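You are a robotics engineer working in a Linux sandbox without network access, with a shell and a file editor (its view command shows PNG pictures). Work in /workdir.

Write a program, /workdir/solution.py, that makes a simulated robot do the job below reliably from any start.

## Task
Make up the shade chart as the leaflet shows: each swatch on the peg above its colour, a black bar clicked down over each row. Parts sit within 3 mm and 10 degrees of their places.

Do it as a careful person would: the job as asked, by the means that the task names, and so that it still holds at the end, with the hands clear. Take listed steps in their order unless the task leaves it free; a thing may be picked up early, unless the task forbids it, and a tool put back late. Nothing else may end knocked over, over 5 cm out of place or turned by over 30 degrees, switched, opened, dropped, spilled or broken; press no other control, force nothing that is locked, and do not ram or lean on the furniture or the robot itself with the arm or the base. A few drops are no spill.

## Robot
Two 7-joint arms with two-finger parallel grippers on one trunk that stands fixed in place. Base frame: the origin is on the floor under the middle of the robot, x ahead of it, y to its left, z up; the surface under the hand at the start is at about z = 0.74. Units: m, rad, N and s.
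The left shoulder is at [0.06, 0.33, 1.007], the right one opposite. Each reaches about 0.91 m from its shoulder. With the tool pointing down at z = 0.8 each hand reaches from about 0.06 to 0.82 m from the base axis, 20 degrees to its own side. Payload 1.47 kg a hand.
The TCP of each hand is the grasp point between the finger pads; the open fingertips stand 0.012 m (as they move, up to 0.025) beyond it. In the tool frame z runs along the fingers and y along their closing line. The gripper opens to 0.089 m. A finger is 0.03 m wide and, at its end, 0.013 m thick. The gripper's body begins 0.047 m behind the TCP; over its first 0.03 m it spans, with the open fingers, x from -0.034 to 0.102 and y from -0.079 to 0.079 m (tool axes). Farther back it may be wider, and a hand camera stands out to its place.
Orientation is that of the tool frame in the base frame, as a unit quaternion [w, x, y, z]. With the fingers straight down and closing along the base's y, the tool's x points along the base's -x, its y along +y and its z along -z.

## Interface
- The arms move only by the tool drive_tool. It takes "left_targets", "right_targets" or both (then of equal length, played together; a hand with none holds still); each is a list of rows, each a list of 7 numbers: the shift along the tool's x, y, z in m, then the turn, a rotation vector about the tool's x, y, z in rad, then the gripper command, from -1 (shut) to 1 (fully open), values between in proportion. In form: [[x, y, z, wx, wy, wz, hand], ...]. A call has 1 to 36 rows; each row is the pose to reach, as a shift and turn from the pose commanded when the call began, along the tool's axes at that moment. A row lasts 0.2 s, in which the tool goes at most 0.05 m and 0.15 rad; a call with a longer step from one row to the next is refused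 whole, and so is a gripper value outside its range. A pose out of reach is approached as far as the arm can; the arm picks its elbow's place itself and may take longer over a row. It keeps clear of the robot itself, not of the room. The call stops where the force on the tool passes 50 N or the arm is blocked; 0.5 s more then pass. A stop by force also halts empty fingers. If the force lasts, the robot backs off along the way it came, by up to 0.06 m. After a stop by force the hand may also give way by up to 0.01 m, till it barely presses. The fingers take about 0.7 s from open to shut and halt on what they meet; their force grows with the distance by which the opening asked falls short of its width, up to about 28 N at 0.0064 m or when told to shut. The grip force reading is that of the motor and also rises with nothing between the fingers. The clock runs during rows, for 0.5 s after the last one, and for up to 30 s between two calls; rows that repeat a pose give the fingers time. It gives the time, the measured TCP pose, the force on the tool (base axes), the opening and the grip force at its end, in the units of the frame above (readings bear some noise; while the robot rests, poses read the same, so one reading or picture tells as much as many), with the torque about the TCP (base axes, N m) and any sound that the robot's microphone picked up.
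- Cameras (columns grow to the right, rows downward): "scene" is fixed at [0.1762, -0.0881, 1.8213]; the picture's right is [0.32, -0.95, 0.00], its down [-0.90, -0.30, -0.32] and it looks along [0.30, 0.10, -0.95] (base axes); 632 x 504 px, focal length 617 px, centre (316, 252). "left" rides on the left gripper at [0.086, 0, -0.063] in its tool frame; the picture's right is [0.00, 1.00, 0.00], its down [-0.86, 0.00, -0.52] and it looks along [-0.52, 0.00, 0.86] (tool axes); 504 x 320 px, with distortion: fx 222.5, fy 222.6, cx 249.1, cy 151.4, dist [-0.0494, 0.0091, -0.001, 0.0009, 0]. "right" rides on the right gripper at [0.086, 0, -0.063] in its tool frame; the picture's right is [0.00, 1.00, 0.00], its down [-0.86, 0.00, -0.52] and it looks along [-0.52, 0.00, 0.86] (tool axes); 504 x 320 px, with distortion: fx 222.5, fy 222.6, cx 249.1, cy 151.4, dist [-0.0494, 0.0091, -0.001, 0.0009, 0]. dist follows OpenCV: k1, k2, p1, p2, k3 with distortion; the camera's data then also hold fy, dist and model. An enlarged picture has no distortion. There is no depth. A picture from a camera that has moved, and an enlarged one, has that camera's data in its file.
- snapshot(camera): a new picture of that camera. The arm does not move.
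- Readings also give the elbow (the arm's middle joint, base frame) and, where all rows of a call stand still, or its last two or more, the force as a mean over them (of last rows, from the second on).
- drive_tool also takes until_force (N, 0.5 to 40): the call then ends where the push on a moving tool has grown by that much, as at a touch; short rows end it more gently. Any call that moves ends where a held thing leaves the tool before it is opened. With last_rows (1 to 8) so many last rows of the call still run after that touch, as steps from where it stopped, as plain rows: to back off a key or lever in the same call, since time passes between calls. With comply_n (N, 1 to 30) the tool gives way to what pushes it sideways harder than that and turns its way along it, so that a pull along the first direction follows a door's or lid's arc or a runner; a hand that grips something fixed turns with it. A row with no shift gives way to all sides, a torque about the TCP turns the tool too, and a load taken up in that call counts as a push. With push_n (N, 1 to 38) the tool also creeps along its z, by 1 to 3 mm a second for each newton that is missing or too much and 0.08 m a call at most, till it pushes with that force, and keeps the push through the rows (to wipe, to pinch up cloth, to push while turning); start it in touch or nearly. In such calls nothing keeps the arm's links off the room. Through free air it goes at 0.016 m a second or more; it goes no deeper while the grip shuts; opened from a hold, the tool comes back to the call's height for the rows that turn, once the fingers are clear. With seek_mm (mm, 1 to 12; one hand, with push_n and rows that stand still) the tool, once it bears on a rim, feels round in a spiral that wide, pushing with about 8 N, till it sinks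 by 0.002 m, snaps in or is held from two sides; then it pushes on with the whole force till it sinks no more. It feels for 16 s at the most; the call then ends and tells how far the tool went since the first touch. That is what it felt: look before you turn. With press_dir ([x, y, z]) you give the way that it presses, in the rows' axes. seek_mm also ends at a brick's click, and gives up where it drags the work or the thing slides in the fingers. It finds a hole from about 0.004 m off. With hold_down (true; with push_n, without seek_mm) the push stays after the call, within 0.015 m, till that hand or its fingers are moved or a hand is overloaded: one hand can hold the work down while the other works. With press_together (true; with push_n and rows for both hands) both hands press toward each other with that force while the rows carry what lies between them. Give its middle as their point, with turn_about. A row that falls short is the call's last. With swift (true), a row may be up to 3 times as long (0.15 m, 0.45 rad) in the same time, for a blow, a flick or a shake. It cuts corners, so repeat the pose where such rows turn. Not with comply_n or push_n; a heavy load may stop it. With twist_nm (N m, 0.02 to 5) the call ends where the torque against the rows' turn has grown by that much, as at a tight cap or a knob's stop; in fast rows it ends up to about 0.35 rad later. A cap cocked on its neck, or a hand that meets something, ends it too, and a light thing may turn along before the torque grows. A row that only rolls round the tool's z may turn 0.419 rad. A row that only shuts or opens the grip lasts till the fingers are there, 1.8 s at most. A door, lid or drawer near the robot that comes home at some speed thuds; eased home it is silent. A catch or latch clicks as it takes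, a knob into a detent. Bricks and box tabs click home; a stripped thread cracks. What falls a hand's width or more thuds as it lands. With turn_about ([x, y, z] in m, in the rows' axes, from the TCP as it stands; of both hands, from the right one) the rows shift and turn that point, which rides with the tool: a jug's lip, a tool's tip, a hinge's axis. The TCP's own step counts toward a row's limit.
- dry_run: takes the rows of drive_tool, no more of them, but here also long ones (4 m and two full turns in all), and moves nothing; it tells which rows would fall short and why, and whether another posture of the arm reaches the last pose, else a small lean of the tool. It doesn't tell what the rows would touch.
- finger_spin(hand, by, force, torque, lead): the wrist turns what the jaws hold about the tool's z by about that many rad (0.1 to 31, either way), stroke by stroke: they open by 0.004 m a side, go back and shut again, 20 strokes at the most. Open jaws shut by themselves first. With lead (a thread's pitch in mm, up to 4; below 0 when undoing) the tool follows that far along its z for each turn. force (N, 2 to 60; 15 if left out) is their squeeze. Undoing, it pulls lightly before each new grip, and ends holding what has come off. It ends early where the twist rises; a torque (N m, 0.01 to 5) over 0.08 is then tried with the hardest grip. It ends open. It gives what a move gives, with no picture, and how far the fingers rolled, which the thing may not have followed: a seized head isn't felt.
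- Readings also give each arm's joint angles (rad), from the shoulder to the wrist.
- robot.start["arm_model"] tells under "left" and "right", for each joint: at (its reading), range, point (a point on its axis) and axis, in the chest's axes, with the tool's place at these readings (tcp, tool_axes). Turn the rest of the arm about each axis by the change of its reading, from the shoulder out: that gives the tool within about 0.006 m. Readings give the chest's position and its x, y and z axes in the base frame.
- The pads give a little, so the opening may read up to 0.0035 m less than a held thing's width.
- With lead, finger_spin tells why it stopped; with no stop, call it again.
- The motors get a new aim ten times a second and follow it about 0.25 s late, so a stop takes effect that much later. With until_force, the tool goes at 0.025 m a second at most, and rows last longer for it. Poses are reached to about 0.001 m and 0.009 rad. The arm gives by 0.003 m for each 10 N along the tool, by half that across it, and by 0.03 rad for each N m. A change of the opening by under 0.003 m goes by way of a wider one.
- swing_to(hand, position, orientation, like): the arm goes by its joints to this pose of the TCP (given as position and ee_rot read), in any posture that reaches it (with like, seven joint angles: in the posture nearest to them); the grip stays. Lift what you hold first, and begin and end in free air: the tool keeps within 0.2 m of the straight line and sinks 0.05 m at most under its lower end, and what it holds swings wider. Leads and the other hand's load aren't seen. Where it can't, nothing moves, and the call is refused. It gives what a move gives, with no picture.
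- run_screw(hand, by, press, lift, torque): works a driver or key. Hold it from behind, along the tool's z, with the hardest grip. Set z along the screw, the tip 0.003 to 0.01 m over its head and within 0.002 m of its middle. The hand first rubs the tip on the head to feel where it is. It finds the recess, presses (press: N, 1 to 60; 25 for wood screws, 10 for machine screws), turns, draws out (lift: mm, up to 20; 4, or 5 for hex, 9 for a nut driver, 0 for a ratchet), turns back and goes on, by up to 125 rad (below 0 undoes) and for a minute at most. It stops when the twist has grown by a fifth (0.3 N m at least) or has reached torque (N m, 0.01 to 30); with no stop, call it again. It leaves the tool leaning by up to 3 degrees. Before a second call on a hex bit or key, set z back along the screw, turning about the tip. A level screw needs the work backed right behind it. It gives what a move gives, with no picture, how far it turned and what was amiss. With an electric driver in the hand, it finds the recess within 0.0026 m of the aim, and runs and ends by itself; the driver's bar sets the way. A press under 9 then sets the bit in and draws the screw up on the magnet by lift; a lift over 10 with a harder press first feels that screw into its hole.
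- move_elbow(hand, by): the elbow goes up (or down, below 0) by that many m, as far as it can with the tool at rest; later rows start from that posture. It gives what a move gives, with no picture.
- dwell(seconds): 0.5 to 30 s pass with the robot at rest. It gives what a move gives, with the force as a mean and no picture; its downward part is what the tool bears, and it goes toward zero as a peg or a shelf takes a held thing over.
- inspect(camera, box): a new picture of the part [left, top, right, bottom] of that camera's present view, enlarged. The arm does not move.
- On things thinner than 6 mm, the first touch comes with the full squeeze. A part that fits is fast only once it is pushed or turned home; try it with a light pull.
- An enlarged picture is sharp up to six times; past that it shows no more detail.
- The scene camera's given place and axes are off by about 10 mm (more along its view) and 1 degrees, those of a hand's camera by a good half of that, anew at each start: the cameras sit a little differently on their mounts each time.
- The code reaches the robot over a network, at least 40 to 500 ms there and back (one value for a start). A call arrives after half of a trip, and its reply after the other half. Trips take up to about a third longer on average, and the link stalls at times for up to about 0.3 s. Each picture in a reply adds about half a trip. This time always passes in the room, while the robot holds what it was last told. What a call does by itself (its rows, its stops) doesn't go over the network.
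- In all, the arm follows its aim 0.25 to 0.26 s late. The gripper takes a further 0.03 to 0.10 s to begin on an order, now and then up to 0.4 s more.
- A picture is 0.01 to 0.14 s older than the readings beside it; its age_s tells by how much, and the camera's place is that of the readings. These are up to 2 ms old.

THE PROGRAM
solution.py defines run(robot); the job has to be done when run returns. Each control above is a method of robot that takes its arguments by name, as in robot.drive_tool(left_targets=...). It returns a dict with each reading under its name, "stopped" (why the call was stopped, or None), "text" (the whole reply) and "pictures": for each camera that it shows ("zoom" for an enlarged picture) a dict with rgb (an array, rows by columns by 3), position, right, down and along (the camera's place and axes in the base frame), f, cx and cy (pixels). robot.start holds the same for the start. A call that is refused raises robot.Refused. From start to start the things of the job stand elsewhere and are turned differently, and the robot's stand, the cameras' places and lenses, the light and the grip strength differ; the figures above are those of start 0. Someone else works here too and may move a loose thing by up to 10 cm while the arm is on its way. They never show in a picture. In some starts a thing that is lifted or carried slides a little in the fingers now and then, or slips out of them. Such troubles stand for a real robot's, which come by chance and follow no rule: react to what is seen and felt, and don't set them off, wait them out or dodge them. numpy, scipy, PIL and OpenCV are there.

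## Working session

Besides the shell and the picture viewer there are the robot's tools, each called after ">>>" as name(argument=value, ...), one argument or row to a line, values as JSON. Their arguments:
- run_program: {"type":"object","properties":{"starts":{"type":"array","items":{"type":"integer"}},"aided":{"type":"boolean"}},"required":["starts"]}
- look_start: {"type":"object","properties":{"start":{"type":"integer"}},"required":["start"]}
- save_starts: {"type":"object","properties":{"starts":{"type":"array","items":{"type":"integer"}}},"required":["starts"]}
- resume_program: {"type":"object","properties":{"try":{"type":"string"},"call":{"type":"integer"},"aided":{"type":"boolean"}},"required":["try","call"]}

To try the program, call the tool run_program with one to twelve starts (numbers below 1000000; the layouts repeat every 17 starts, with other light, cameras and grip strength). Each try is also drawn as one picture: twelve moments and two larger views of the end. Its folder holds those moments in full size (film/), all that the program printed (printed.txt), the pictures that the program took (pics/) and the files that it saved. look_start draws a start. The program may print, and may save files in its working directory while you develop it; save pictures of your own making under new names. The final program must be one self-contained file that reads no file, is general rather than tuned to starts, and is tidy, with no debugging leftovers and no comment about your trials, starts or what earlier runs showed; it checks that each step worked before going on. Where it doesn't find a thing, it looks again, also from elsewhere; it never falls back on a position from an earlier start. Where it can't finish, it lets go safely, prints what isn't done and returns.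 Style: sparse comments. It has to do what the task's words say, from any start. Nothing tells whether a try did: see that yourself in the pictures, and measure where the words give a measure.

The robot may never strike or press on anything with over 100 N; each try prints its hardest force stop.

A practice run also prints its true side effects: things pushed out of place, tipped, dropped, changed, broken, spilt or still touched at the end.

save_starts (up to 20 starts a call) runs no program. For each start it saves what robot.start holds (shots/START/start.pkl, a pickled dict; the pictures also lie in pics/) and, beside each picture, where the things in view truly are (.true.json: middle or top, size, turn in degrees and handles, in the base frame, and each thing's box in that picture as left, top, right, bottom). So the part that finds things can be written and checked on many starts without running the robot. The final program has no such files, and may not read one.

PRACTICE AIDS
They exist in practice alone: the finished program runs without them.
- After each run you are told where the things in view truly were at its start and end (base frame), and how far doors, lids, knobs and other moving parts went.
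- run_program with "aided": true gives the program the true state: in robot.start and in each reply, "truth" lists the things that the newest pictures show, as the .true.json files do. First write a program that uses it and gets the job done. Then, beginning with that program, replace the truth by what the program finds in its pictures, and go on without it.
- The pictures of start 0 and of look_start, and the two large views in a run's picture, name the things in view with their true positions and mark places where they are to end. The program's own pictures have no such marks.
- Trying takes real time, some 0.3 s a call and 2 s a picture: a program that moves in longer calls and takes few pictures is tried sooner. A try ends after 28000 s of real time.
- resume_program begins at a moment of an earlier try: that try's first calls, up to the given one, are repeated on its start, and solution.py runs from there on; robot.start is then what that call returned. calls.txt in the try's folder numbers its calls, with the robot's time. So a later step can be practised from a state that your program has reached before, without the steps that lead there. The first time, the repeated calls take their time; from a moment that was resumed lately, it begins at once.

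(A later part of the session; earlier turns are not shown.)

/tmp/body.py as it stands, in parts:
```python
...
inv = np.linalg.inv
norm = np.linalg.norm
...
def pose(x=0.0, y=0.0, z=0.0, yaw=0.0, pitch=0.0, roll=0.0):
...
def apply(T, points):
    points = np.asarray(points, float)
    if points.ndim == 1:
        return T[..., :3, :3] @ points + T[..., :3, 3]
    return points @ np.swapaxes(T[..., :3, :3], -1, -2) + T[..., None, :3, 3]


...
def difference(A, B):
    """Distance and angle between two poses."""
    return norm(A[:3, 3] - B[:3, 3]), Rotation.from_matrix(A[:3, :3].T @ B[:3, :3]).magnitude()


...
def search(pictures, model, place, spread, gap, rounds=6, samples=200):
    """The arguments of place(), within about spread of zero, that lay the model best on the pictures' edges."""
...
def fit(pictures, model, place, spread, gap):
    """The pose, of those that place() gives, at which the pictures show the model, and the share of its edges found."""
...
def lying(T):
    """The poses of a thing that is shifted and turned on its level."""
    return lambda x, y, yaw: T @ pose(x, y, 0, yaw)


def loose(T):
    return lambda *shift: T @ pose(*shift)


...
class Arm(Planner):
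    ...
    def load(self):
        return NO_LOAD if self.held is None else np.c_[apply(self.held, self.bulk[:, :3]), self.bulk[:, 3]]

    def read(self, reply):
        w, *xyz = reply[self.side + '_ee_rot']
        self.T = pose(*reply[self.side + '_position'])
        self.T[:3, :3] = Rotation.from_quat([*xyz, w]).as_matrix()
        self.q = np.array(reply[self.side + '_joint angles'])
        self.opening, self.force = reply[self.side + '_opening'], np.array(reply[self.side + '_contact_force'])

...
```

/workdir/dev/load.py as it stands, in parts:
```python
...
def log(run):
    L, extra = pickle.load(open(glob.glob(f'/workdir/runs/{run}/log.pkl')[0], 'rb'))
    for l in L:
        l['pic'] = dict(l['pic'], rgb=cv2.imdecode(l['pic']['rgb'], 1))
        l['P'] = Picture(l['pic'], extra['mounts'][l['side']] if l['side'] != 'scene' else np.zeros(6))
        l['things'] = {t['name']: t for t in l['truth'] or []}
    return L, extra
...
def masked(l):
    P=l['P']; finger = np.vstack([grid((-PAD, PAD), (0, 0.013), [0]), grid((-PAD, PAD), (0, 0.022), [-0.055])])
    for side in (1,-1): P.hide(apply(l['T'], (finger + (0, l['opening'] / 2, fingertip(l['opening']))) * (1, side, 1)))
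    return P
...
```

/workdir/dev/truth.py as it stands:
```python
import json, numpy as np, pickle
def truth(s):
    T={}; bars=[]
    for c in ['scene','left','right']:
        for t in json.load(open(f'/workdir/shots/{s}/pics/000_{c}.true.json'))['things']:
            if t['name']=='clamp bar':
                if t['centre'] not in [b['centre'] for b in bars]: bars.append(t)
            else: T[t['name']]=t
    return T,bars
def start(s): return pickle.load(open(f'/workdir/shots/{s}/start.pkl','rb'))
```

```bash
cd /workdir/runs && grep -H "measure_hold" */debug.txt | python3 -c "
import sys,re
import numpy as np
for l in sys.stdin:
    m=re.search(r'shift \[(.*?)\] \[(.*?)\] true (\w+) d \[(.*?)\] yaw (\S+) tilt (\d+)',l)
    if not m: continue
    s,r,d=[np.array(m.group(i).split(),float) for i in (1,2,4)]
    if int(m.group(6))>=3 or np.linalg.norm(s)>3 or np.linalg.norm(d)>3.5: print(l.strip().replace('/debug.txt','').replace('fit measure_hold<','')[:170])
"; grep -c measure_hold */debug.txt | grep -v ":0" | tr '\n' ' '
```

```text
010_start0:[432 p98]   hover_over_seat q 0.64 shift [-0.   3.1 -0.2] [-0.2 -0.9 -0. ] true green d [ 0.6 -3.9  0.2] yaw 0.4 tilt 1
010_start0:[432 p98]   hover_over_seat q 0.57 shift [4.2 1.8 3.3] [-0.2 -3.3  0. ] true green d [-3.5 -2.6 -2.1] yaw 0.4 tilt 1
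010_start0:[444 p101]   hover_over_seat q 0.68 shift [-3.3  0.7 -3.2] [-0.1  1.8  0.5] true green d [ 2.7 -4.4  3.2] yaw -0.2 tilt 1
010_start0:[456 p104]   hover_over_seat q 0.71 shift [-0.5 -0.   0.1] [-0.  -0.1  0.3] true green d [ 3.1 -4.5  3.3] yaw -1.1 tilt 2
010_start0:[468 p107]   hover_over_seat q 0.73 shift [0.1 0.  0.1] [-0.1  0.2  0.1] true green d [ 3.6 -4.2  3.5] yaw -0.7 tilt 2
010_start0:[480 p110]   hover_over_seat q 0.71 shift [ 0.2  0.1 -0. ] [ 0.  -0.3 -0. ] true green d [ 3.7 -4.6  2.9] yaw -0.6 tilt 2
010_start0:[516 p116]   hover_over_seat q 0.85 shift [-2.3 -0.6 -2.5] [ 0.   0.5 -0.5] true green d [1.8 0.3 1.9] yaw 0.7 tilt 1
010_start0:[702 p172]   hover_over_seat q 0.60 shift [-3.9 -0.3  0.2] [0.  0.4 0.2] true clamp d [ 3.4 -0.6  2.2] yaw 0.3 tilt 0
010_start0:[702 p172]   hover_over_seat q 0.57 shift [-3.9 -0.2  0.8] [ 0.2 -0.3  0.2] true clamp d [ 3.5 -0.7  1.5] yaw 0.2 tilt 0
010_start0:[713 p175]   hover_over_seat q 0.51 shift [-2.2  0.4  0.4] [-0.1  0.9 -0.3] true clamp d [ 6.1 -1.   1.4] yaw 0.6 tilt 0
010_start0:[713 p175]   hover_over_seat q 0.56 shift [-2.1  0.5  1.3] [-0.1  1.  -0.3] true clamp d [ 6.  -1.1  0.4] yaw 0.6 tilt 0
010_start0:[723 p178]   hover_over_seat q 0.68 shift [ 5.6  0.5 -0.5] [-0.  -1.5  0.2] true clamp d [ 0.6 -0.8  1. ] yaw 0.0 tilt 1
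010_start0:[723 p178]   hover_over_seat q 0.73 shift [ 5.9  0.3 -1.6] [-0.1 -1.9  0.2] true clamp d [ 0.4 -0.6  2.1] yaw 0.1 tilt 1
010_start0:[735 p181]   hover_over_seat q 0.47 shift [-5.6 -0.7  0.1] [ 0.1 -0.1 -0. ] true clamp d [ 4.6 -0.7  2.2] yaw 0.3 tilt 1
010_start0:[735 p181]   hover_over_seat q 0.54 shift [-3.9 -0.7  0.5] [ 0.1 -0.4  0. ] true clamp d [ 3.  -0.8  1.9] yaw 0.3 tilt 1
010_start0:[775 p189]   hover_over_seat q 0.57 shift [ 2.2  0.8 -0. ] [0.3 1.9 0.3] true clamp d [-2.6 -0.2  1.4] yaw -0.1 tilt 4
010_start0:[775 p189]   hover_over_seat q 0.56 shift [2.1 0.6 1.2] [0.6 2.8 0.4] true clamp d [-2.5  0.   0.1] yaw -0.2 tilt 4
010_start0:[787 p192]   hover_over_seat q 0.37 shift [0.9 0.8 0.2] [-0.2  1.9 -0.3] true clamp d [-3.3 -1.5  2. ] yaw -0.4 tilt 1
010_start0:[787 p192]   hover_over_seat q 0.68 shift [-2.6  0.4  8.2] [-0.   5.3 -0. ] true clamp d [ 0.6 -1.  -5.9] yaw -0.7 tilt 1
010_start0:[795 p195]   hover_over_seat q 0.58 shift [ 0.1 -0.4  0.2] [0.  0.7 0.2] true clamp d [ 0.1  0.  -5.3] yaw -0.6 tilt 4
010_start0:[795 p195]   hover_over_seat q 0.66 shift [ 1.9 -0.6 -0.9] [0.4 1.2 0.4] true clamp d [-1.6  0.2 -4.3] yaw -0.8 tilt 4
010_start0:[803 p198]   hover_over_seat q 0.66 shift [0.5 0.4 0.2] [-0.   0.1 -0.3] true clamp d [-1.6 -0.4 -4.2] yaw -0.4 tilt 5
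010_start0:[803 p198]   hover_over_seat q 0.49 shift [ 6.7  0.2 -3.1] [-0.1 -3.9 -0.2] true clamp d [-7.6 -0.2 -0.4] yaw -0.5 tilt 5
010_start0:[814 p201]   hover_over_seat q 0.65 shift [ 5.8  0.1 -0.2] [-0.1  0.8 -0.2] true clamp d [-7.9 -0.5 -0.1] yaw -0.5 tilt 0
010_start0:[814 p201]   hover_over_seat q 0.64 shift [ 5.8  0.3 -1.6] [-0.1  0.4 -0.3] true clamp d [-8.  -0.7  1.3] yaw -0.5 tilt 0
010_start0:[847 p209]   hover_over_seat q 0.60 shift [-6.1 -0.8 -0.1] [ 0.1 -0.7 -0.1] true clamp d [7.1 0.7 2.1] yaw 0.3 tilt 0
010_start0:[847 p209]   hover_over_seat q 0.52 shift [-3.7 -0.9 -0.4] [ 0.1 -1.1 -0.1] true clamp d [4.7 0.8 2.5] yaw 0.4 tilt 0
010_start0:[859 p212]   hover_over_seat q 0.57 shift [-0.  -0.3 -0.1] [ 0.  -0.6 -0.1] true clamp d [7.6 1.2 2.3] yaw 0.4 tilt 0
010_start0:[859 p212]   hover_over_seat q 0.62 shift [ 0.  -0.3 -0.4] [ 0.1 -0.7 -0.1] true clamp d [7.6 1.2 2.7] yaw 0.4 tilt 0
010_start0:[871 p215]   hover_over_seat q 0.53 shift [ 0.8 -0.4 -0. ] [ 0.  -0.1 -0.1] true clamp d [6.4 1.  3.1] yaw 0.3 tilt 1
010_start0:[871 p215]   hover_over_seat q 0.55 shift [ 0.8 -0.4 -0. ] [-0.  -0.1 -0.1] true clamp d [6.3 1.1 3.1] yaw 0.3 tilt 1
010_start0:[884 p218]   hover_over_seat q 0.45 shift [-2.2  0.1 -0. ] [-0.   0.1 -0. ] true clamp d [8.8 1.3 3.1] yaw 0.1 tilt 0
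010_start0:[884 p218]   hover_over_seat q 0.47 shift [-2.2  0.1 -0.7] [ 0.   0.7 -0.1] true clamp d [8.8 1.3 3.9] yaw 0.2 tilt 0
010_start0:[896 p221]   hover_over_seat q 0.57 shift [ 1.4  0.3 -0.1] [-0.  -0.2  0.4] true clamp d [7.2 1.1 4.1] yaw 0.1 tilt 1
010_start0:[896 p221]   hover_over_seat q 0.55 shift [ 1.4  0.2 -0.3] [-0.  -0.1  0.4] true clamp d [7.2 1.1 4.3] yaw 0.1 tilt 1
010_start0:[947 p234]   hover_over_seat q 0.49 shift [-3.4  0.1  0. ] [-0.  -0.3 -0.1] true clamp d [ 4.1 -1.2  1.8] yaw 0.4 tilt 2
010_start0:[947 p234]   hover_over_seat q 0.47 shift [-3.4  0.1 -0.1] [-0.1 -0.2 -0.1] true clamp d [ 4.1 -1.2  2. ] yaw 0.4 tilt 2
010_start0:[959 p237]   hover_over_seat q 0.42 shift [-2.1  0.4 -0.1] [-0.  -0.2  0. ] true clamp d [ 6.2 -0.7  2.5] yaw 0.2 tilt 2
010_start0:[959 p237]   hover_over_seat q 0.41 shift [-2.5  0.1 -1.9] [-0.   1.3 -0.2] true clamp d [ 6.3 -0.4  4.5] yaw 0.4 tilt 2
010_start0:[971 p240]   hover_over_seat q 0.39 shift [-0.2 -0.4  0.1] [0.  0.2 0. ] true clamp d [ 5.7 -1.1  2.3] yaw -0.4 tilt 2
010_start0:[971 p240]   hover_over_seat q 0.37 shift [0.7 0.2 3.9] [-0.5 -3.5  0.6] true clamp d [ 5.  -1.8 -1.9] yaw -1.0 tilt 2
011_start13:[228 p61]   hover_over_seat q 0.79 shift [-2.   0.4  0. ] [-0.  -0.   0.1] true red d [ 1.9 -0.9 -1.9] yaw 0.4 tilt 3
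011_start13:[228 p61]   hover_over_seat q 0.89 shift [-1.3  0.4 -0.1] [-0.  -2.5  0.2] true red d [ 1.4 -0.9 -0.9] yaw 0.3 tilt 3
011_start14:[384 p85]   hover_over_seat q 0.91 shift [-3.   0.1  1.1] [-0.1  0.5  0.4] true blue d [ 2.2  0.1 -0.6] yaw -0.5 tilt 1
012_start1:[107 p31]   hover_over_seat q 0.47 shift [-2.  -0.1  0. ] [0.  0.  0.1] true beige d [ 2.5 -0.2 -2.8] yaw 0.0 tilt 5
012_start1:[107 p31]   hover_over_seat q 0.76 shift [ 4.3  0.2 -3.7] [-0.  -5.5 -0.2] true beige d [-3.1 -0.6  3.4] yaw 0.3 tilt 5
012_start1:[119 p34]   hover_over_seat q 0.81 shift [ 0.5 -0.2  0. ] [-0.   0.  -0.1] true beige d [-3.7 -0.3  3.2] yaw 0.8 tilt 1
012_start1:[186 p49]   hover_over_seat q 0.79 shift [ 3.9  0.2 -3.7] [ 0.  -2.8 -0.2] true white d [-3.7 -0.7  5. ] yaw -0.2 tilt 1
012_start1:[198 p52]   hover_over_seat q 0.75 shift [0.3 0.2 0. ] [-0.   0.   0.1] true white d [-4.3 -0.2  5.4] yaw 0.3 tilt 3
012_start1:[198 p52]   hover_over_seat q 0.77 shift [ 5.7  0.2 -5. ] [-0.  -4.  -0.1] true white d [-8.5 -0.2 12.7] yaw 0.5 tilt 3
012_start1:[210 p55]   hover_over_seat q 0.76 shift [-0.  -0.3  0. ] [-0. -0. -0.] true white d [-4.1 -0.7  5.4] yaw 0.3 tilt 3
012_start1:[222 p58]   hover_over_seat q 0.75 shift [0.5 0.  0. ] [ 0.   0.  -0.1] true white d [-4.  -0.7  5.8] yaw -0.0 tilt 3
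012_start1:[275 p71]   hover_over_seat q 0.59 shift [-1.   0.2 -0. ] [-0.  -0.   0.3] true white d [ 0.2  0.4 -1.6] yaw -0.0 tilt 3
012_start1:[275 p71]   hover_over_seat q 0.63 shift [-0.3  0.2 -0.4] [-0.  -3.8  0.3] true white d [-0.2  0.4  0.4] yaw -0.1 tilt 3
012_start1:[382 p91]   hover_over_seat q 0.75 shift [ 4.   0.1 -2.7] [ 0.  -1.9 -0.1] true pink d [-3.5 -0.8  4.7] yaw 0.4 tilt 0
012_start1:[483 p107]   hover_over_seat q 0.84 shift [-0.9 -0.3  0. ] [0. 0. 0.] true green d [ 0.2  0.2 -0.9] yaw -0.2 tilt 3
012_start10:[53 p21]   hover_over_seat q 0.73 shift [-1. -1.  0.] [0.  0.  0.2] true black d [ 3.   1.  -2.4] yaw 0.1 tilt 4
012_start10:[53 p21]   hover_over_seat q 0.83 shift [ 1.3 -0.9 -1.1] [ 0.1 -3.5  0.4] true black d [1.  1.1 0.1] yaw -0.2 tilt 4
012_start5:[119 p34]   hover_over_seat q 0.93 shift [ 2.2  0.1 -2.8] [ 0.  -1.5 -0.1] true beige d [-2.2 -0.   3.5] yaw 0.1 tilt 1
012_start5:[131 p37]   hover_over_seat q 0.87 shift [0.6 0.3 0. ] [-0.  -0.  -0.1] true beige d [-3.  -0.9  4.3] yaw 0.4 tilt 1
012_start5:[550 p114]   hover_over_seat q 0.99 shift [ 0.9  0.4 -0. ] [-0.   0.   0.3] true clamp d [-1.3 -0.3  3.5] yaw -0.2 tilt 0
012_start9:[130 p36]   hover_over_seat q 0.74 shift [-1.9 -1.   0. ] [0.  0.  0.1] true beige d [ 1.4  0.7 -1.9] yaw -0.5 tilt 3
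012_start9:[130 p36]   hover_over_seat q 0.71 shift [ 8.3 -0.9 -6.2] [ 0.1 -5.1 -0.2] true beige d [-7.8  0.5  7. ] yaw -0.3 tilt 3
012_start9:[142 p39]   hover_over_seat q 0.83 shift [-0.7  0.1  0. ] [ 0.   0.  -0.2] true beige d [ 2.7  0.3 -1.8] yaw 0.1 tilt 3
012_start9:[153 p42]   hover_over_seat q 0.69 shift [ 0.1 -0.   0. ] [ 0.   0.  -0.1] true beige d [ 2.7  0.4 -1.5] yaw -0.3 tilt 3
012_start9:[153 p42]   hover_over_seat q 0.83 shift [ 1.8 -0.2 -0.4] [ 0.  -2.5  0.2] true beige d [ 1.3  0.6 -0.1] yaw -0.6 tilt 3
012_start9:[200 p48]   hover_over_seat q 0.65 shift [-2.6 -1.   0. ] [-0.   0.   0.1] true white d [ 1.8  0.8 -1.6] yaw -0.1 tilt 4
012_start9:[200 p48]   hover_over_seat q 0.71 shift [ 8.6 -0.9 -6.5] [ 0.1 -7.2 -0.2] true white d [-7.8  0.6  8.9] yaw 0.1 tilt 4
012_start9:[211 p51]   hover_over_seat q 0.67 shift [-0.3 -0.1  0. ] [ 0. -0.  0.] true white d [ 2.7  1.  -1.9] yaw -0.2 tilt 4
012_start9:[211 p51]   hover_over_seat q 0.82 shift [ 4.1 -0.2 -2.3] [ 0.  -3.3  0.2] true white d [-1.3  1.2  1.8] yaw -0.4 tilt 4
016_start10:[53 p21]   hover_over_seat q 0.83 shift [-0.4 -1.1  0. ] [-0.   0.   0.4] true black d [ 2.3  0.9 -2.1] yaw -0.0 tilt 3
016_start10:[64 p24]   hover_over_seat q 0.74 shift [-0.9  0.1  0. ] [-0.   0.  -0.2] true black d [ 3.1  1.  -2.3] yaw 0.1 tilt 3
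016_start10:[64 p24]   hover_over_seat q 0.81 shift [ 1.   0.2 -1.2] [-0.  -1.9  0.2] true black d [ 1.3  1.1 -0.4] yaw -0.2 tilt 3
016_start10:[75 p27]   hover_over_seat q 0.68 shift [1.3 0.2 0. ] [-0. -0. -0.] true black d [ 2.   0.9 -1.2] yaw 0.1 tilt 3
016_start10:[75 p27]   hover_over_seat q 0.82 shift [ 2.5  0.1 -0.6] [ 0.  -2.4  0. ] true black d [1.1 1.  0.3] yaw 0.1 tilt 3
016_start10:[162 p48]   hover_over_seat q 0.51 shift [ 1.  -0.9 -0. ] [ 0.  -0.  -0.2] true beige d [-0.2  1.  -0.9] yaw -179.8 tilt 172
016_start10:[162 p48]   hover_over_seat q 0.66 shift [ 4.5 -0.8  0.6] [ 0.1 -6.9 -0. ] true beige d [-2.9  0.9  1.7] yaw -179.9 tilt 172
016_start10:[211 p59]   hover_over_seat q 0.69 shift [-0.4 -0.8  0. ] [ 0. -0.  0.] true beige d [ 1.   0.8 -1.2] yaw -179.0 tilt 174
016_start10:[211 p59]   hover_over_seat q 0.97 shift [ 1.9 -0.7  1.4] [ 0.1 -6.4  0.1] true beige d [-0.8  0.7  0.1] yaw -179.1 tilt 174
016_start10:[266 p69]   hover_over_seat q 0.95 shift [ 1.2 -0.6  0. ] [ 0.  0. -0.] true red d [-0.1  0.9 -1.7] yaw 0.0 tilt 5
016_start10:[318 p81]   hover_over_seat q 0.81 shift [-2.9 -1.2  0. ] [-0.  -0.   0.4] true orange d [0.8 1.4 0.2] yaw -0.3 tilt 1
016_start10:[318 p81]   hover_over_seat q 0.73 shift [ 0.3 -0.7 -2.8] [ 0.1 -1.6 -0.4] true orange d [-2.2  0.6  3.6] yaw 0.5 tilt 1
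016_start10:[535 p120]   hover_over_seat q 0.72 shift [ 4.9 -0.9 -3.4] [  0.1 -15.5   0. ] true grey d [-1.1  0.2 10.4] yaw 0.3 tilt 0
016_start10:[603 p140]   hover_over_seat q 0.45 shift [1.2 0.6 0. ] [ 0.   0.  -0.6] true clamp d [ 0.5 -0.2 -4.7] yaw 0.9 tilt 6
016_start10:[603 p140]   hover_over_seat q 0.92 shift [ 2.3  1.1 -6.6] [-0.1  6.1 -0.2] true clamp d [-1.2 -0.8  1.8] yaw 0.5 tilt 6
016_start2:[112 p32]   hover_over_seat q 0.56 shift [-0.4  0.4  0. ] [-0.  -0.   0.1] true beige d [ 1.5 -0.6 -1.7] yaw 0.3 tilt 3
016_start2:[112 p32]   hover_over_seat q 0.84 shift [-0.   0.4 -0.3] [ 0.  -3.   0.2] true beige d [ 1.5 -0.6 -0.3] yaw 0.2 tilt 3
016_start2:[191 p48]   hover_over_seat q 0.62 shift [ 0.1 -0.1  0. ] [-0.  -0.  -0.3] true white d [ 1.6 -0.2 -1.1] yaw -179.5 tilt 171
016_start2:[191 p48]   hover_over_seat q 0.75 shift [ 5.2 -0.3  0.3] [-0.  -9.6  0.3] true white d [-2.3  0.1  3. ] yaw -179.9 tilt 171
016_start2:[229 p60]   hover_over_seat q 0.48 shift [-0.7  0.5  0. ] [-0.  -0.  -0.4] true white d [ 0.9 -0.9 -2.7] yaw -179.1 tilt 173
016_start2:[229 p60]   hover_over_seat q 0.72 shift [ 1.5  0.2 -1. ] [-0.1 -7.6  0.1] true white d [-0.6 -0.4  1.5] yaw -179.6 tilt 173
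016_start2:[281 p71]   hover_over_seat q 0.67 shift [ 2.7 -0.3  0. ] [ 0.   0.  -0.3] true white d [-1.1  0.4 -1.8] yaw -179.8 tilt 172
016_start2:[281 p71]   hover_over_seat q 0.74 shift [ 2.8 -0.4  0.5] [ 0.  -8.2 -0.1] true white d [-0.4  0.6  1.1] yaw -180.0 tilt 172
016_start2:[336 p81]   hover_over_seat q 0.68 shift [-3.1  0.7  0. ] [-0.  -0.  -0.1] true orange d [ 4.3 -0.4 -2.6] yaw 0.4 tilt 3
016_start2:[336 p81]   hover_over_seat q 0.84 shift [ 0.3  0.5 -1.2] [ 0.  -2.8  0.1] true orange d [ 1.2 -0.2 -0.3] yaw 0.1 tilt 3
016_start2:[614 p130]   hover_over_seat q 0.97 shift [2.  0.5 0. ] [-0.  -0.  -0.4] true clamp d [-1.  -0.9 -2.8] yaw 0.1 tilt 3
016_start2:[614 p130]   hover_over_seat q 0.96 shift [ 1.9  0.4 -1.6] [-0.   0.8 -0.5] true clamp d [-1.  -0.8 -1.2] yaw 0.1 tilt 3
016_start3:[273 p61]   hover_over_seat q 0.66 shift [-0.8 -0.1  0. ] [ 0.  -0.  -0.1] true pink d [ 1.2 -0.1 -2.3] yaw 0.6 tilt 4
016_start3:[273 p61]   hover_over_seat q 0.82 shift [ 0.8 -0.2 -0.5] [ 0.  -3.8  0.1] true pink d [ 0.   0.2 -0.2] yaw 0.3 tilt 4
016_start4:[135 p36]   hover_over_seat q 0.98 shift [ 0.3 -0.   0. ] [ 0. -0. -0.] true brown d [ 0.5  0.  -1.6] yaw -0.2 tilt 3
016_start4:[508 p119]   hover_over_seat q 0.80 shift [-3.  -0.5  0.2] [-0.  -0.3  0.6] true grey d [ 2.1  0.4 -1.3] yaw 0.2 tilt 0
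016_start4:[575 p139]   hover_over_seat q 0.66 shift [-3.2 -0.2  0. ] [-0.   0.  -0.1] true clamp d [ 1.7  0.3 -0.1] yaw -0.0 tilt 0
016_start4:[575 p139]   hover_over_seat q 0.88 shift [-3.8 -0.4  0.9] [ 0.   2.2 -0.1] true clamp d [ 2.2  0.5 -0.9] yaw -0.0 tilt 0
017_start12:[70 p27]   hover_over_seat q 0.78 shift [ 3.2  0.3 -3.7] [ 0.  -1.1 -0.1] true yellow d [-3.9 -0.8  3.8] yaw 0.0 tilt 0
017_start12:[97 p32]   hover_over_seat q 0.83 shift [-4.4  0.4  1.4] [-0.   0.7  0.1] true black d [ 3.5 -0.3 -1.2] yaw 0.6 tilt 0
017_start5:[84 p26]   hover_over_seat q 0.79 shift [ 4.1  0.2 -3.1] [-0.  -3.3 -0.1] true pink d [-3.7  0.2  5.4] yaw -0.3 tilt 1
021_start10:[131 p37]   hover_over_seat q 0.79 shift [ 3.2 -0.5 -1.5] [ 0.  -0.1  0.2] true beige d [-2.3  0.3  1.6] yaw -0.2 tilt 1
021_start10:[669 p177]   hover_over_seat q 0.61 shift [ 0.8 -1.  -3.4] [ 0.1 -0.2 -0.5] true clamp d [0.2 0.5 2.1] yaw 0.5 tilt 0
021_start2:[145 p41]   hover_over_seat q 0.83 shift [12.  -0.9 -4.8] [ 0.2 -1.9 -0.4] true beige d [-9.4 -1.1  5.9] yaw 1.0 tilt 1
021_start2:[351 p81]   hover_over_seat q 0.76 shift [0.3 1.  0. ] [-0.  -0.  -0.1] true pink d [ 0.8 -0.3 -1.4] yaw 0.0 tilt 3
021_start2:[362 p84]   hover_over_seat q 0.77 shift [-0.3 -0.1  0. ] [0.  0.  0.1] true pink d [ 0.8 -0.8 -0.9] yaw 0.4 tilt 3
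021_start2:[374 p87]   hover_over_seat q 0.76 shift [ 0.4 -0.1  0. ] [0.  0.  0.1] true pink d [ 0.9 -0.8 -1.1] yaw 0.2 tilt 3
021_start2:[402 p92]   hover_over_seat q 0.63 shift [-1.5  0.9  0. ] [ 0.   0.  -0.1] true purple d [ 2.5 -1.3 -2.5] yaw 0.5 tilt 4
021_start2:[402 p92]   hover_over_seat q 0.84 shift [-0.4  0.8 -0.1] [-0.1 -3.5  0.1] true purple d [ 1.6 -1.1 -1.2] yaw 0.3 tilt 4
021_start2:[739 p160]   hover_over_seat q 0.95 shift [3.1 0.6 0. ] [-0.   0.  -0.2] true clamp d [-1.3 -0.6 -1.7] yaw 0.4 tilt 2
021_start2:[739 p160]   hover_over_seat q 0.95 shift [ 2.9  0.6 -1. ] [-0.   0.8 -0.2] true clamp d [-1.1 -0.6 -0.7] yaw 0.4 tilt 2
021_start6:[126 p38]   hover_over_seat q 0.79 shift [ 3.5 -0.1 -1.9] [ 0.1 -0.9 -0.1] true beige d [-2.5 -0.   3.6] yaw 0.3 tilt 1
021_start6:[292 p78]   hover_over_seat q 0.97 shift [ 1.9 -0.3  2.6] [ 0.  -0.6 -0. ] true yellow d [-1.7 -0.6  0. ] yaw 0.3 tilt 1
021_start6:[303 p81]   hover_over_seat q 0.92 shift [1.2 0.8 0. ] [ 0.  0. -0.] true yellow d [-3.5 -0.7 -0.8] yaw 0.3 tilt 1
021_start6:[325 p87]   hover_over_seat q 0.97 shift [-0.  -0.4  0. ] [ 0.  0. -0.] true yellow d [-3.2 -0.9 -1.3] yaw 0.4 tilt 1
021_start8:[241 p58]   hover_over_seat q 0.65 shift [ 0.  -0.7  0. ] [ 0.  -0.   0.2] true white d [-1.2  1.2  1.3] yaw 0.8 tilt 42
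021_start8:[241 p58]   hover_over_seat q 0.84 shift [-0.9 -0.9  0.3] [-0.   2.   0.4] true white d [-0.5  1.4  0.2] yaw 0.4 tilt 42
021_start8:[254 p62]   hover_over_seat q 0.66 shift [-2.2 -0.6  0. ] [-0.   0.   0.2] true white d [ 1.8  1.  -0.9] yaw 0.4 tilt 42
021_start8:[254 p62]   hover_over_seat q 0.84 shift [ 1.5 -0.6 -1.9] [-0.   0.2  0. ] true white d [-1.9  1.   0.9] yaw 0.5 tilt 42
021_start8:[455 p109]   hover_over_seat q 0.84 shift [ 0.2 -0.1  0. ] [-0.  -0.   0.2] true yellow d [1.1 0.4 0.6] yaw -0.6 tilt 40
021_start8:[712 p162]   hover_over_seat q 0.74 shift [-0.7 -0.7  0. ] [-0.  -0.   0.3] true clamp d [-0.9  0.7  1.5] yaw -0.2 tilt 7
021_start8:[712 p162]   hover_over_seat q 0.74 shift [-1.3 -0.6  1.5] [0.  1.4 0.2] true clamp d [-0.4  0.6  0. ] yaw -0.3 tilt 7
010_start0/debug.txt:65 011_start13/debug.txt:32 011_start14/debug.txt:17 012_start1/debug.txt:27 012_start10/debug.txt:6 012_start5/debug.txt:26 012_start9/debug.txt:33 016_start10/debug.txt:30 016_start2/debug.txt:24 016_start3/debug.txt:19 016_start4/debug.txt:25 016_start6/debug.txt:20 016_start8/debug.txt:2 017_start0/debug.txt:3 017_start11/debug.txt:3 017_start12/debug.txt:5 017_start5/debug.txt:3 017_start7/debug.txt:2 018_start0/debug.txt:3 018_start11/debug.txt:5 018_start15/debug.txt:3 018_start7/debug.txt:3 021_start10/debug.txt:22 021_start2/debug.txt:26 021_start6/debug.txt:19 021_start8/debug.txt:27 
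```

```bash
cd /workdir/dev && export OPENBLAS_NUM_THREADS=1 && cat > v5.py <<'E'
exec(open('/workdir/dev/load.py').read())
R=[]
for run in sys.argv[2:]:
    L,e=log(run); first=None
    for k,l in enumerate(L):
        if 'pick_up' in l['stack'][:3]: first=None
        if 'measure_hold' not in l['stack'][:2]: continue
        if first is None: first=l['held']; n=0
        else: n+=1
        if n>1: continue
        H=l['T']@first; bar=sum(l['done'])>=12; P=masked(l)
        ts=[t for t in l['truth'] if ('swatch' in t['name'] and not bar) or (bar and t['name']=='clamp bar')]
        mid=(0,0,0.0045) if bar else (-0.023,0,0.006)
        if not ts: continue
        t=min(ts,key=lambda t:norm(apply(H,mid)-t['centre']))
        if t['tilt']>12 or norm(apply(H,mid)-t['centre'])>0.015: continue
        model=bar_model if bar else swatch_model
        pv=l['T']@pose(z=0.02)
        def about(x,y,z,yaw,pitch): return pv@pose(x,y,z,yaw,pitch)@inv(pv)@H
        fits=[]
        firm,q=fit([P],model,lying(H),(0.001,0.0004,0.005),0.001); fits.append((firm,q)); a=(firm,q)
        if q<0.75 or difference(H,firm)[0]>0.0015:
            s,b=fit([P],model,loose(H),(0.005,0.0004,0.003,0.005,0.15,0.005),0.002)
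            if b>q+0.08: a=(s,b)
        fits.append(a)
        fits.append(fit([P],model,lambda x,y,yaw,pitch:about(x,y,0*x,yaw,pitch),(0.0015,0.0004,0.005,0.04),0.0015))
        for z in (0.0002,0.0004,0.0008):
            fits.append(fit([P],model,about,(0.0015,0.0004,z,0.005,0.04),0.0015))
        row=[int(run.split('start')[1]),k,bar,np.sign(first[0,0]),t['tilt']]
        for T,q in fits:
            d=(apply(T,mid)-t['centre'])@T[:3,:3]*1000
            row+=[d[0],d[2],np.degrees(np.arcsin(T[2,0])),q]
        R.append(row)
pickle.dump(np.array(R),open(f'/tmp/v5_{sys.argv[1]}.pkl','wb'))
E
(python v5.py a 021_start8 021_start2 016_start2 016_start3 016_start4 & python v5.py b 021_start10 021_start6 016_start10 016_start6 012_start1 012_start9; wait); python - <<'E'
import pickle,glob,numpy as np
np.set_printoptions(precision=1,suppress=True,linewidth=220,threshold=100000)
R=np.vstack([pickle.load(open(f,'rb')) for f in glob.glob('/tmp/v5_*.pkl')])
for bar in (0,1):
  for name,sel in (('flat',R[:,4]<2),('tilted',R[:,4]>=2)):
    S=R[(R[:,2]==bar)&sel]
    print('bar',bar,name,len(S))
    for i,n in enumerate(('firm','old','noz','z.2','z.4','z.8')):
        d=S[:,5+4*i:9+4*i]; print('  ',n,'x mean %.2f rms %.2f p90 %.1f max %.1f  z mean %.2f sd %.2f pitch err %.1f q %.2f min %.2f'%(d[:,0].mean(),np.sqrt((d[:,0]**2).mean()),np.percentile(abs(d[:,0]),90),abs(d[:,0]).max(),d[:,1].mean(),d[:,1].std(),np.sqrt(((abs(d[:,2])-S[:,4])**2).mean()),d[:,3].mean(),d[:,3].min()))
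print(R[R[:,4]>=3])
E
```

```text
bar 0 flat 121
   firm x mean -0.37 rms 0.86 p90 1.5 max 2.3  z mean -0.24 sd 0.73 pitch err 0.8 q 0.84 min 0.45
   old x mean -0.30 rms 0.96 p90 1.6 max 3.7  z mean -0.28 sd 0.78 pitch err 0.7 q 0.85 min 0.69
   noz x mean -0.32 rms 0.81 p90 1.3 max 2.3  z mean -0.31 sd 0.62 pitch err 0.6 q 0.85 min 0.65
   z.2 x mean -0.39 rms 0.86 p90 1.4 max 2.3  z mean -0.25 sd 0.60 pitch err 0.5 q 0.85 min 0.65
   z.4 x mean -0.46 rms 0.95 p90 1.6 max 2.3  z mean -0.14 sd 0.65 pitch err 0.5 q 0.86 min 0.66
   z.8 x mean -0.47 rms 1.10 p90 1.8 max 3.0  z mean -0.06 sd 0.76 pitch err 0.5 q 0.86 min 0.57
bar 0 tilted 26
   firm x mean -1.17 rms 1.71 p90 2.6 max 4.3  z mean 1.21 sd 1.17 pitch err 3.0 q 0.75 min 0.47
   old x mean -0.65 rms 1.36 p90 2.4 max 3.1  z mean 0.37 sd 1.49 pitch err 2.3 q 0.81 min 0.59
   noz x mean -0.67 rms 1.15 p90 1.9 max 2.7  z mean 0.27 sd 0.89 pitch err 1.1 q 0.84 min 0.61
   z.2 x mean -0.66 rms 1.13 p90 1.9 max 2.6  z mean 0.28 sd 0.83 pitch err 1.1 q 0.83 min 0.63
   z.4 x mean -0.66 rms 1.10 p90 1.8 max 2.4  z mean 0.24 sd 0.74 pitch err 1.1 q 0.84 min 0.67
   z.8 x mean -0.61 rms 1.06 p90 1.7 max 2.5  z mean 0.18 sd 0.77 pitch err 1.2 q 0.84 min 0.66
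bar 1 flat 19
   firm x mean -0.41 rms 1.03 p90 1.5 max 2.7  z mean -1.03 sd 1.03 pitch err 0.4 q 0.87 min 0.45
   old x mean -0.47 rms 1.07 p90 1.6 max 2.7  z mean -1.17 sd 0.97 pitch err 0.7 q 0.89 min 0.61
   noz x mean -0.41 rms 1.07 p90 1.6 max 2.9  z mean -0.57 sd 1.39 pitch err 1.1 q 0.88 min 0.56
   z.2 x mean -0.44 rms 1.09 p90 1.6 max 2.9  z mean -0.57 sd 1.40 pitch err 1.1 q 0.89 min 0.56
   z.4 x mean -0.42 rms 1.08 p90 1.6 max 2.9  z mean -0.61 sd 1.35 pitch err 1.1 q 0.89 min 0.60
   z.8 x mean -0.44 rms 1.08 p90 1.6 max 2.8  z mean -0.70 sd 1.29 pitch err 1.1 q 0.89 min 0.59
bar 1 tilted 7
   firm x mean 0.55 rms 0.94 p90 1.4 max 1.6  z mean 1.09 sd 2.16 pitch err 3.9 q 0.78 min 0.45
   old x mean 0.80 rms 1.02 p90 1.4 max 1.6  z mean 0.16 sd 1.78 pitch err 3.2 q 0.85 min 0.68
   noz x mean 0.22 rms 1.11 p90 1.7 max 2.2  z mean 0.85 sd 1.67 pitch err 3.1 q 0.80 min 0.50
   z.2 x mean 0.04 rms 1.17 p90 1.6 max 2.2  z mean 0.88 sd 1.61 pitch err 3.0 q 0.80 min 0.48
   z.4 x mean 0.75 rms 0.98 p90 1.5 max 1.7  z mean 0.88 sd 1.70 pitch err 2.9 q 0.83 min 0.70
   z.8 x mean 0.13 rms 1.38 p90 1.9 max 2.6  z mean 0.74 sd 1.63 pitch err 3.0 q 0.79 min 0.51
[[  8.  162.    1.    1.    7.    0.9  -1.5   0.1   0.7   0.9  -1.5   0.1   0.7   0.5  -0.6  -0.9   0.7   0.5  -0.6  -0.9   0.7   0.5  -0.6  -0.9   0.7   1.5  -1.   -0.8   0.6]
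 [  2.   81.    0.   -1.    3.   -0.8   1.4  -0.    0.8  -0.8   1.4  -0.    0.8  -0.3   0.3   2.5   0.9  -0.1   0.1   2.6   0.8   0.1  -0.2   2.8   0.8   0.2  -0.4   2.8   0.8]
 [  2.   84.    0.   -1.    3.   -0.8   0.9   0.1   0.7  -0.1  -0.5   3.    0.9  -0.3  -0.3   2.7   0.8  -0.3  -0.3   2.7   0.8  -0.4  -0.2   2.7   0.8  -0.2  -0.4   2.7   0.8]
 [  2.   92.    0.   -1.    4.   -2.5   2.5   0.1   0.6  -1.6   1.2   3.6   0.8  -1.6   1.2   3.3   0.8  -1.6   1.2   3.3   0.8  -1.6   1.2   3.3   0.8  -1.6   1.3   3.3   0.8]
 [  2.   32.    0.   -1.    3.   -1.5   1.7   0.1   0.6  -1.5   0.3   3.    0.8  -1.2   0.1   3.1   0.8  -1.3   0.2   3.    0.8  -1.2   0.1   3.1   0.8  -1.5   0.4   2.9   0.8]
 [  2.   81.    0.   -1.    3.   -4.3   2.6   0.2   0.7  -1.2   0.3   3.    0.8  -1.9   0.6   3.5   0.8  -2.    0.7   3.5   0.8  -2.4   0.9   3.3   0.8  -2.5   1.1   3.1   0.8]
 [  2.  130.    1.   -1.    3.    1.    2.8  -0.1   1.    1.    2.8  -0.1   1.    0.9   2.5  -0.4   1.    0.9   2.5  -0.4   1.    0.9   2.4  -0.5   0.9   0.9   2.4  -0.4   1. ]
 [  3.   61.    0.   -1.    4.   -1.2   2.3   0.2   0.7  -0.    0.2   4.1   0.8  -0.5   0.9   3.4   0.8  -0.4   0.7   3.6   0.8  -0.3   0.6   3.7   0.8  -0.3   0.6   3.6   0.8]
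 [  4.   36.    0.    1.    3.   -0.5   1.6   0.2   1.   -0.5   1.6   0.2   1.   -0.4   0.6   2.1   1.   -0.4   0.6   2.1   1.   -0.4   0.5   2.    1.   -0.5   0.5   1.8   1. ]
 [ 10.   21.    0.   -1.    3.   -2.3   2.1   0.2   0.8  -2.3   2.1   0.2   0.8  -1.9   1.6   1.3   0.8  -1.9   1.6   1.4   0.8  -1.7   1.4   1.5   0.8  -1.7   1.4   1.5   0.8]
 [ 10.   24.    0.   -1.    3.   -3.1   2.3   0.    0.7  -1.3   0.4   2.    0.8  -2.7   1.7   1.    0.8  -2.6   1.6   1.1   0.8  -2.2   1.3   1.2   0.8  -1.7   0.9   1.4   0.8]
 [ 10.   69.    0.    1.    5.    0.1   1.7  -0.    0.9   0.1   1.7  -0.    0.9   0.5   1.3   2.9   1.    0.4   1.2   2.7   1.    0.4   1.1   2.    1.    0.3   1.1   0.9   0.9]
 [ 10.  140.    1.   -1.    6.   -0.5   4.7   0.2   0.5   1.2  -1.8  -5.9   0.9  -2.2   3.1  -2.2   0.5  -2.2   3.   -2.2   0.5   1.7   3.4  -3.1   0.7  -2.6   3.   -2.6   0.5]
 [  1.   31.    0.   -1.    5.   -2.5   2.8   0.1   0.5   3.1  -3.4   5.6   0.8  -1.8   0.7   3.6   0.7  -1.6   0.6   3.6   0.7  -1.4   0.4   3.7   0.7  -0.4  -0.4   4.1   0.7]
 [  1.   52.    0.   -1.    3.    0.5  -0.4  -2.6   0.7   0.5  -0.4  -2.6   0.7   0.6  -0.9  -1.4   0.6   0.5  -0.8  -1.5   0.6   0.4  -0.6  -1.7   0.7   0.5  -0.7  -1.6   0.7]
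 [  1.   71.    0.   -1.    3.   -0.2   1.6  -0.2   0.6  -0.2   1.6  -0.2   0.6  -0.2   0.6   2.2   0.8  -0.1   0.6   2.1   0.7   0.1   0.1   2.7   0.7   0.   -0.1   3.2   0.7]
 [  1.  107.    0.    1.    3.   -0.2   0.9  -0.    0.8  -0.2   0.9  -0.    0.8   0.8  -0.3   3.2   0.9   0.8  -0.3   3.2   0.9   0.7  -0.3   3.1   0.9   0.5  -0.4   3.    0.9]
 [  9.   36.    0.   -1.    3.   -1.4   1.9   0.    0.7  -1.4   1.9   0.    0.7  -0.6   0.7   2.5   0.8  -0.6   1.    1.8   0.7  -1.    1.2   2.1   0.8  -1.3   1.4   1.9   0.8]
 [  9.   39.    0.   -1.    3.   -2.7   1.8   0.2   0.9  -2.7   1.8   0.2   0.9  -1.8   0.8   2.2   0.8  -1.8   0.8   2.2   0.9  -1.9   0.8   2.1   0.9  -1.9   0.8   2.1   0.9]
 [  9.   48.    0.   -1.    4.   -1.8   1.6   0.    0.6  -1.8   1.6   0.    0.6  -0.7   0.1   2.8   0.8  -0.6   0.    2.9   0.9  -0.5  -0.2   3.1   0.9   0.4  -0.7   2.7   0.8]
 [  9.   51.    0.   -1.    4.   -2.6   1.9   0.1   0.7  -2.6   1.9   0.1   0.7  -1.5   0.6   2.7   0.9  -1.4   0.8   2.    0.7  -1.2   0.3   2.9   0.9  -1.    0.1   3.1   0.9]]
```

```bash
cd /workdir/runs && for r in 021_start* 016_start*; do echo "$r: $(grep -h "descend put_on\|\] put_on" $r/debug.txt | sed -E 's/.*\] put_on/|/; s/.*descend put_on to ([-0-9.]+) .*/\1/' | tr '\n' ' ')"; done; grep -h -B4 "descend put_on to 1[0-9]\.\|descend put_on to [6-9]\." 021_start2/debug.txt 021_start10/debug.txt 021_start8/debug.txt | grep -v "descend hover" | cut -c1-150 | head -60
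```

```text
021_start10: | 9.5 10.6 0.6 | 0.0 | 0.1 | 6.9 8.4 0.3 | -0.3 | 0.6 | | 0.5 | -0.4 | | | 0.1 | -0.5 | -0.3 | | -1.8 | -0.1 | -0.1 
021_start2: | 3.9 | 7.3 10.6 0.8 | 10.0 5.8 | 1.8 | 0.2 | 0.5 | 0.5 | 0.6 | 8.7 11.2 3.3 | 2.2 | -0.1 | 0.3 | 0.5 | | 0.1 | -0.2 | 0.5 
021_start6: | 0.8 | 0.2 | 0.2 | -0.3 | -0.3 | -0.3 | 12.2 12.0 12.2 12.3 12.3 | 0.1 | -1.3 | -0.3 | | -0.5 
021_start8: | 0.5 | -0.1 | 0.6 | | 0.0 | 8.8 10.6 0.6 | 0.3 | 10.3 10.6 0.3 | -0.2 | 0.6 | 0.7 | 0.0 | 0.2 | -0.1 | 0.8 | -0.3 
016_start10: | 10.3 11.6 0.9 | 0.7 | | 12.8 | 0.1 | 0.3 | 0.4 | 0.9 | 0.2 | -0.4 | 0.1 | 0.7 | 0.1 | 10.4 10.4 -0.1 | 0.2 | 1.0 
016_start2: | 1.0 | 1.4 | 1.0 | | | 11.1 | 0.6 | 0.0 | 0.2 | 0.1 | 0.1 | 2.9 | -0.2 | -0.1 | 0.6 | 1.2 | 3.6 | -0.8 
016_start3: | 1.0 | 0.1 | -0.3 | -0.0 | 7.3 10.8 0.8 | 0.1 | -0.2 | 0.4 | 0.2 | 0.4 | | 0.2 | 0.1 | | -0.6 | -0.4 | -0.3 
016_start4: | 0.6 | | | -0.4 | 0.3 | 0.2 | 0.5 | 0.3 | 0.4 | -0.1 | 0.8 | 0.6 | 0.4 | 8.0 10.7 1.1 | 0.0 | 0.1 | 0.7 
016_start6: | 1.1 | 0.2 | 0.8 | | 12.6 10.3 12.1 10.2 10.4 | 11.7 10.6 11.5 11.7 10.7 | 10.2 10.7 10.3 10.0 10.0 
016_start8: | 0.2 | 0.0 
[80 p25]   fit follow_board<board_stays q 0.91 shift [-0.2 -0.   0. ] [ 0.   0.  -0.2] true shade d [-0.2 -0.3  0. ] yaw 0.3 tilt 0
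[82 p26]   fit follow_board<board_stays q 0.81 shift [-0.2 -0.2  0. ] [0. 0. 0.] true shade d [ 0.1 -0.1  0. ] yaw 0.3 tilt 0
[83 p27]   fit measure_hold<hover_over_seat q 0.88 shift [0.4 0.6 0. ] [ 0.  -0.   0.1] true brown d [ 0.7 -0.9  0. ] yaw -0.5 tilt 1
[88 p27]   descend put_on to 7.3 F [ 0.4 -0.3 -0.4] off [-0.5 -0.2] 
--
[92 p28]   fit follow_board<board_stays q 0.91 shift [0.3 0.2 0. ] [ 0.  0. -0.] true shade d [-0.2 -0.3  0. ] yaw 0.3 tilt 0
[94 p29]   fit follow_board<board_stays q 0.81 shift [-0.3 -0.1  0. ] [ 0.  0. -0.] true shade d [ 0.1 -0.2  0. ] yaw 0.3 tilt 0
[95 p30]   fit measure_hold<hover_over_seat q 0.81 shift [-0.3  0.1  0. ] [-0.  -0.   0.2] true brown d [ 0.9 -0.  -0.2] yaw -1.0 tilt 1
[100 p30]   descend put_on to 10.6 F [-0.9  0.7  0.5] off [ 0.4 -0.3] 
--
[133 p37]   fit follow_board<board_stays q 0.62 shift [-0.  1.  0.] [ 0.  0. -0.] true shade d [ 0.1 -0.7  0. ] yaw 0.4 tilt 0
[133 p37]   fit follow_board<board_stays q 0.62 shift [-0.2 -0.1  0. ] [ 0.   0.  -0.1] true shade d [ 0.1 -0.7  0. ] yaw 0.4 tilt 0
[134 p38]   fit measure_hold<hover_over_seat q 0.68 shift [-0.5  0.8  0. ] [-0.   0.   0.4] true beige d [ 0.7 -0.5  0.3] yaw -0.2 tilt 1
[134 p38]   fit measure_hold<hover_over_seat q 0.77 shift [-1.2  0.9  0.4] [-0.   1.2  0.2] true beige d [ 1.4 -0.7 -0.5] yaw -0.1 tilt 1
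[138 p38]   descend put_on to 10.0 F [-0.5  0.4 -0.5] off [0.1 0. ] 
--
[348 p79]   fit follow_board<board_stays q 0.96 shift [ 0.  -0.1  0. ] [ 0.   0.  -0.3] true shade d [-0.3 -0.2  0. ] yaw 0.6 tilt 0
[350 p80]   fit follow_board<board_stays q 0.91 shift [ 0.1 -0.   0. ] [0.  0.  0.3] true shade d [-0.4 -0.2  0. ] yaw 0.3 tilt 0
[351 p81]   fit measure_hold<hover_over_seat q 0.76 shift [0.3 1.  0. ] [-0.  -0.  -0.1] true pink d [ 0.8 -0.3 -1.4] yaw 0.0 tilt 3
[355 p81]   descend put_on to 8.7 F [-0.1  0.4 -0.8] off [-0.6  0.1] 
--
[359 p82]   fit follow_board<board_stays q 0.60 shift [0.2 0.1 0. ] [ 0.   0.  -0.6] true shade d [ 0.6 -1.   0. ] yaw 0.9 tilt 0
[361 p83]   fit follow_board<board_stays q 0.81 shift [ 0.7 -0.8  0. ] [0.  0.  0.6] true shade d [-0.2 -0.2  0. ] yaw 0.3 tilt 0
[362 p84]   fit measure_hold<hover_over_seat q 0.77 shift [-0.3 -0.1  0. ] [0.  0.  0.1] true pink d [ 0.8 -0.8 -0.9] yaw 0.4 tilt 3
[367 p84]   descend put_on to 11.2 F [ 0.2 -0.5  0.8] off [0.1 0.3] 
--
[53 p20]   fit follow_board<board_stays q 0.68 shift [-0.1 -0.1  0. ] [ 0.   0.  -0.2] true shade d [0.7 0.7 0. ] yaw 0.3 tilt 0
[53 p20]   fit follow_board<board_stays q 0.68 shift [-0.2  0.1  0. ] [ 0.   0.  -0.2] true shade d [0.7 0.7 0. ] yaw 0.3 tilt 0
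[54 p21]   fit measure_hold<hover_over_seat q 0.76 shift [-0.2 -1.3  0. ] [-0.   0.   0.4] true black d [ 1.5  1.4 -0.6] yaw -0.2 tilt 1
[58 p21]   descend put_on to 9.5 F [-0.4  0.  -0.1] off [-0.  0.] 
--
[64 p23]   fit follow_board<board_stays q 0.60 shift [-0.1 -0.1  0. ] [ 0.   0.  -0.1] true shade d [0.7 0.6 0. ] yaw 0.3 tilt 0
[64 p23]   fit follow_board<board_stays q 0.36 shift [5.9 0.  0. ] [0.  0.  0.5] true shade d [-91.2   0.9   0. ] yaw -0.1 tilt 0
[65 p24]   fit measure_hold<hover_over_seat q 0.77 shift [-0.6  0.4 -0. ] [-0.  -0.  -0.1] true black d [ 1.8  1.4 -1. ] yaw -0.6 tilt 1
[70 p24]   descend put_on to 10.6 F [ 1.1 -0.2  0.6] off [ 1.1 -1.1] 
--
[158 p41]   fit follow_board<board_stays q 0.60 shift [ 0.3 -0.2  0. ] [0. 0. 0.] true shade d [-0.2  0.7  0. ] yaw 0.2 tilt 0
[158 p41]   fit follow_board<board_stays q 0.60 shift [-0.  -0.1  0. ] [0. 0. 0.] true shade d [-0.2  0.7  0. ] yaw 0.2 tilt 0
[159 p42]   fit measure_hold<hover_over_seat q 0.97 shift [ 0.2 -0.4 -0. ] [-0.   0.  -0.1] true white d [0.1 1.1 0.3] yaw -0.7 tilt 1
[164 p42]   descend put_on to 6.9 F [ 0.7 -0.6 -0.3] off [ 0.4 -0.2] 
--
[170 p44]   fit follow_board<board_stays q 0.60 shift [ 0.1 -0.2  0. ] [0. 0. 0.] true shade d [-0.2  0.6  0. ] yaw 0.1 tilt 0
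[170 p44]   fit follow_board<board_stays q 0.60 shift [-0.  -0.1  0. ] [0. 0. 0.] true shade d [-0.2  0.6  0. ] yaw 0.1 tilt 0
[171 p45]   fit measure_hold<hover_over_seat q 0.97 shift [ 0.2 -0.   0. ] [ 0.   0.  -0.1] true white d [-0.2  0.5  0.2] yaw -0.7 tilt 1
[175 p45]   descend put_on to 8.4 F [ 0.5 -0.2  0.4] off [-0.1  0.3] 
--
[347 p85]   fit follow_board<board_stays q 0.72 shift [-0.   0.2  0. ] [0.  0.  0.1] true shade d [ 0.3 -0.   0. ] yaw -0.0 tilt 0
[347 p85]   fit follow_board<board_stays q 0.73 shift [0.3 0.1 0. ] [0.  0.  0.1] true shade d [ 0.4 -0.   0. ] yaw -0.0 tilt 0
[348 p86]   fit measure_hold<hover_over_seat q 0.81 shift [-1.  -0.1  0. ] [-0.  -0.   0.3] true red d [ 1.1  0.4 -0.8] yaw -0.2 tilt 1
[353 p86]   descend put_on to 8.8 F [-1.4  0.6  0.9] off [-0.5  0.7] 
--
[359 p88]   fit follow_board<board_stays q 0.65 shift [0.1 0.1 0. ] [ 0.  0. -0.] true shade d [0.2 0.1 0. ] yaw 0.0 tilt 0
[359 p88]   fit follow_board<board_stays q 0.65 shift [ 0.  -0.1  0. ] [ 0.   0.  -0.1] true shade d [0.2 0.1 0. ] yaw 0.1 tilt 0
[360 p89]   fit measure_hold<hover_over_seat q 0.82 shift [0.3 0.1 0. ] [0. 0. 0.] true red d [ 1.2 -0.1 -0.2] yaw -0.2 tilt 1
[365 p89]   descend put_on to 10.6 F [0.3 0.3 0.5] off [ 0.4 -0.3] 
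--
[425 p101]   fit follow_board<board_stays q 0.68 shift [1.2 0.  0. ] [0.  0.  0.1] true shade d [-0.4 -0.2  0. ] yaw 0.2 tilt 0
[425 p101]   fit follow_board<board_stays q 0.71 shift [0.4 0.2 0. ] [0. 0. 0.] true shade d [-0.  -0.2  0. ] yaw 0.2 tilt 0
[426 p102]   fit measure_hold<hover_over_seat q 0.76 shift [-1.1 -0.3 -0. ] [0.  0.  0.3] true yellow d [1.5 0.5 0.1] yaw -0.0 tilt 0
[431 p102]   descend put_on to 10.3 F [ 0.4 -1.   0.7] off [ 0.6 -0. ] 
```

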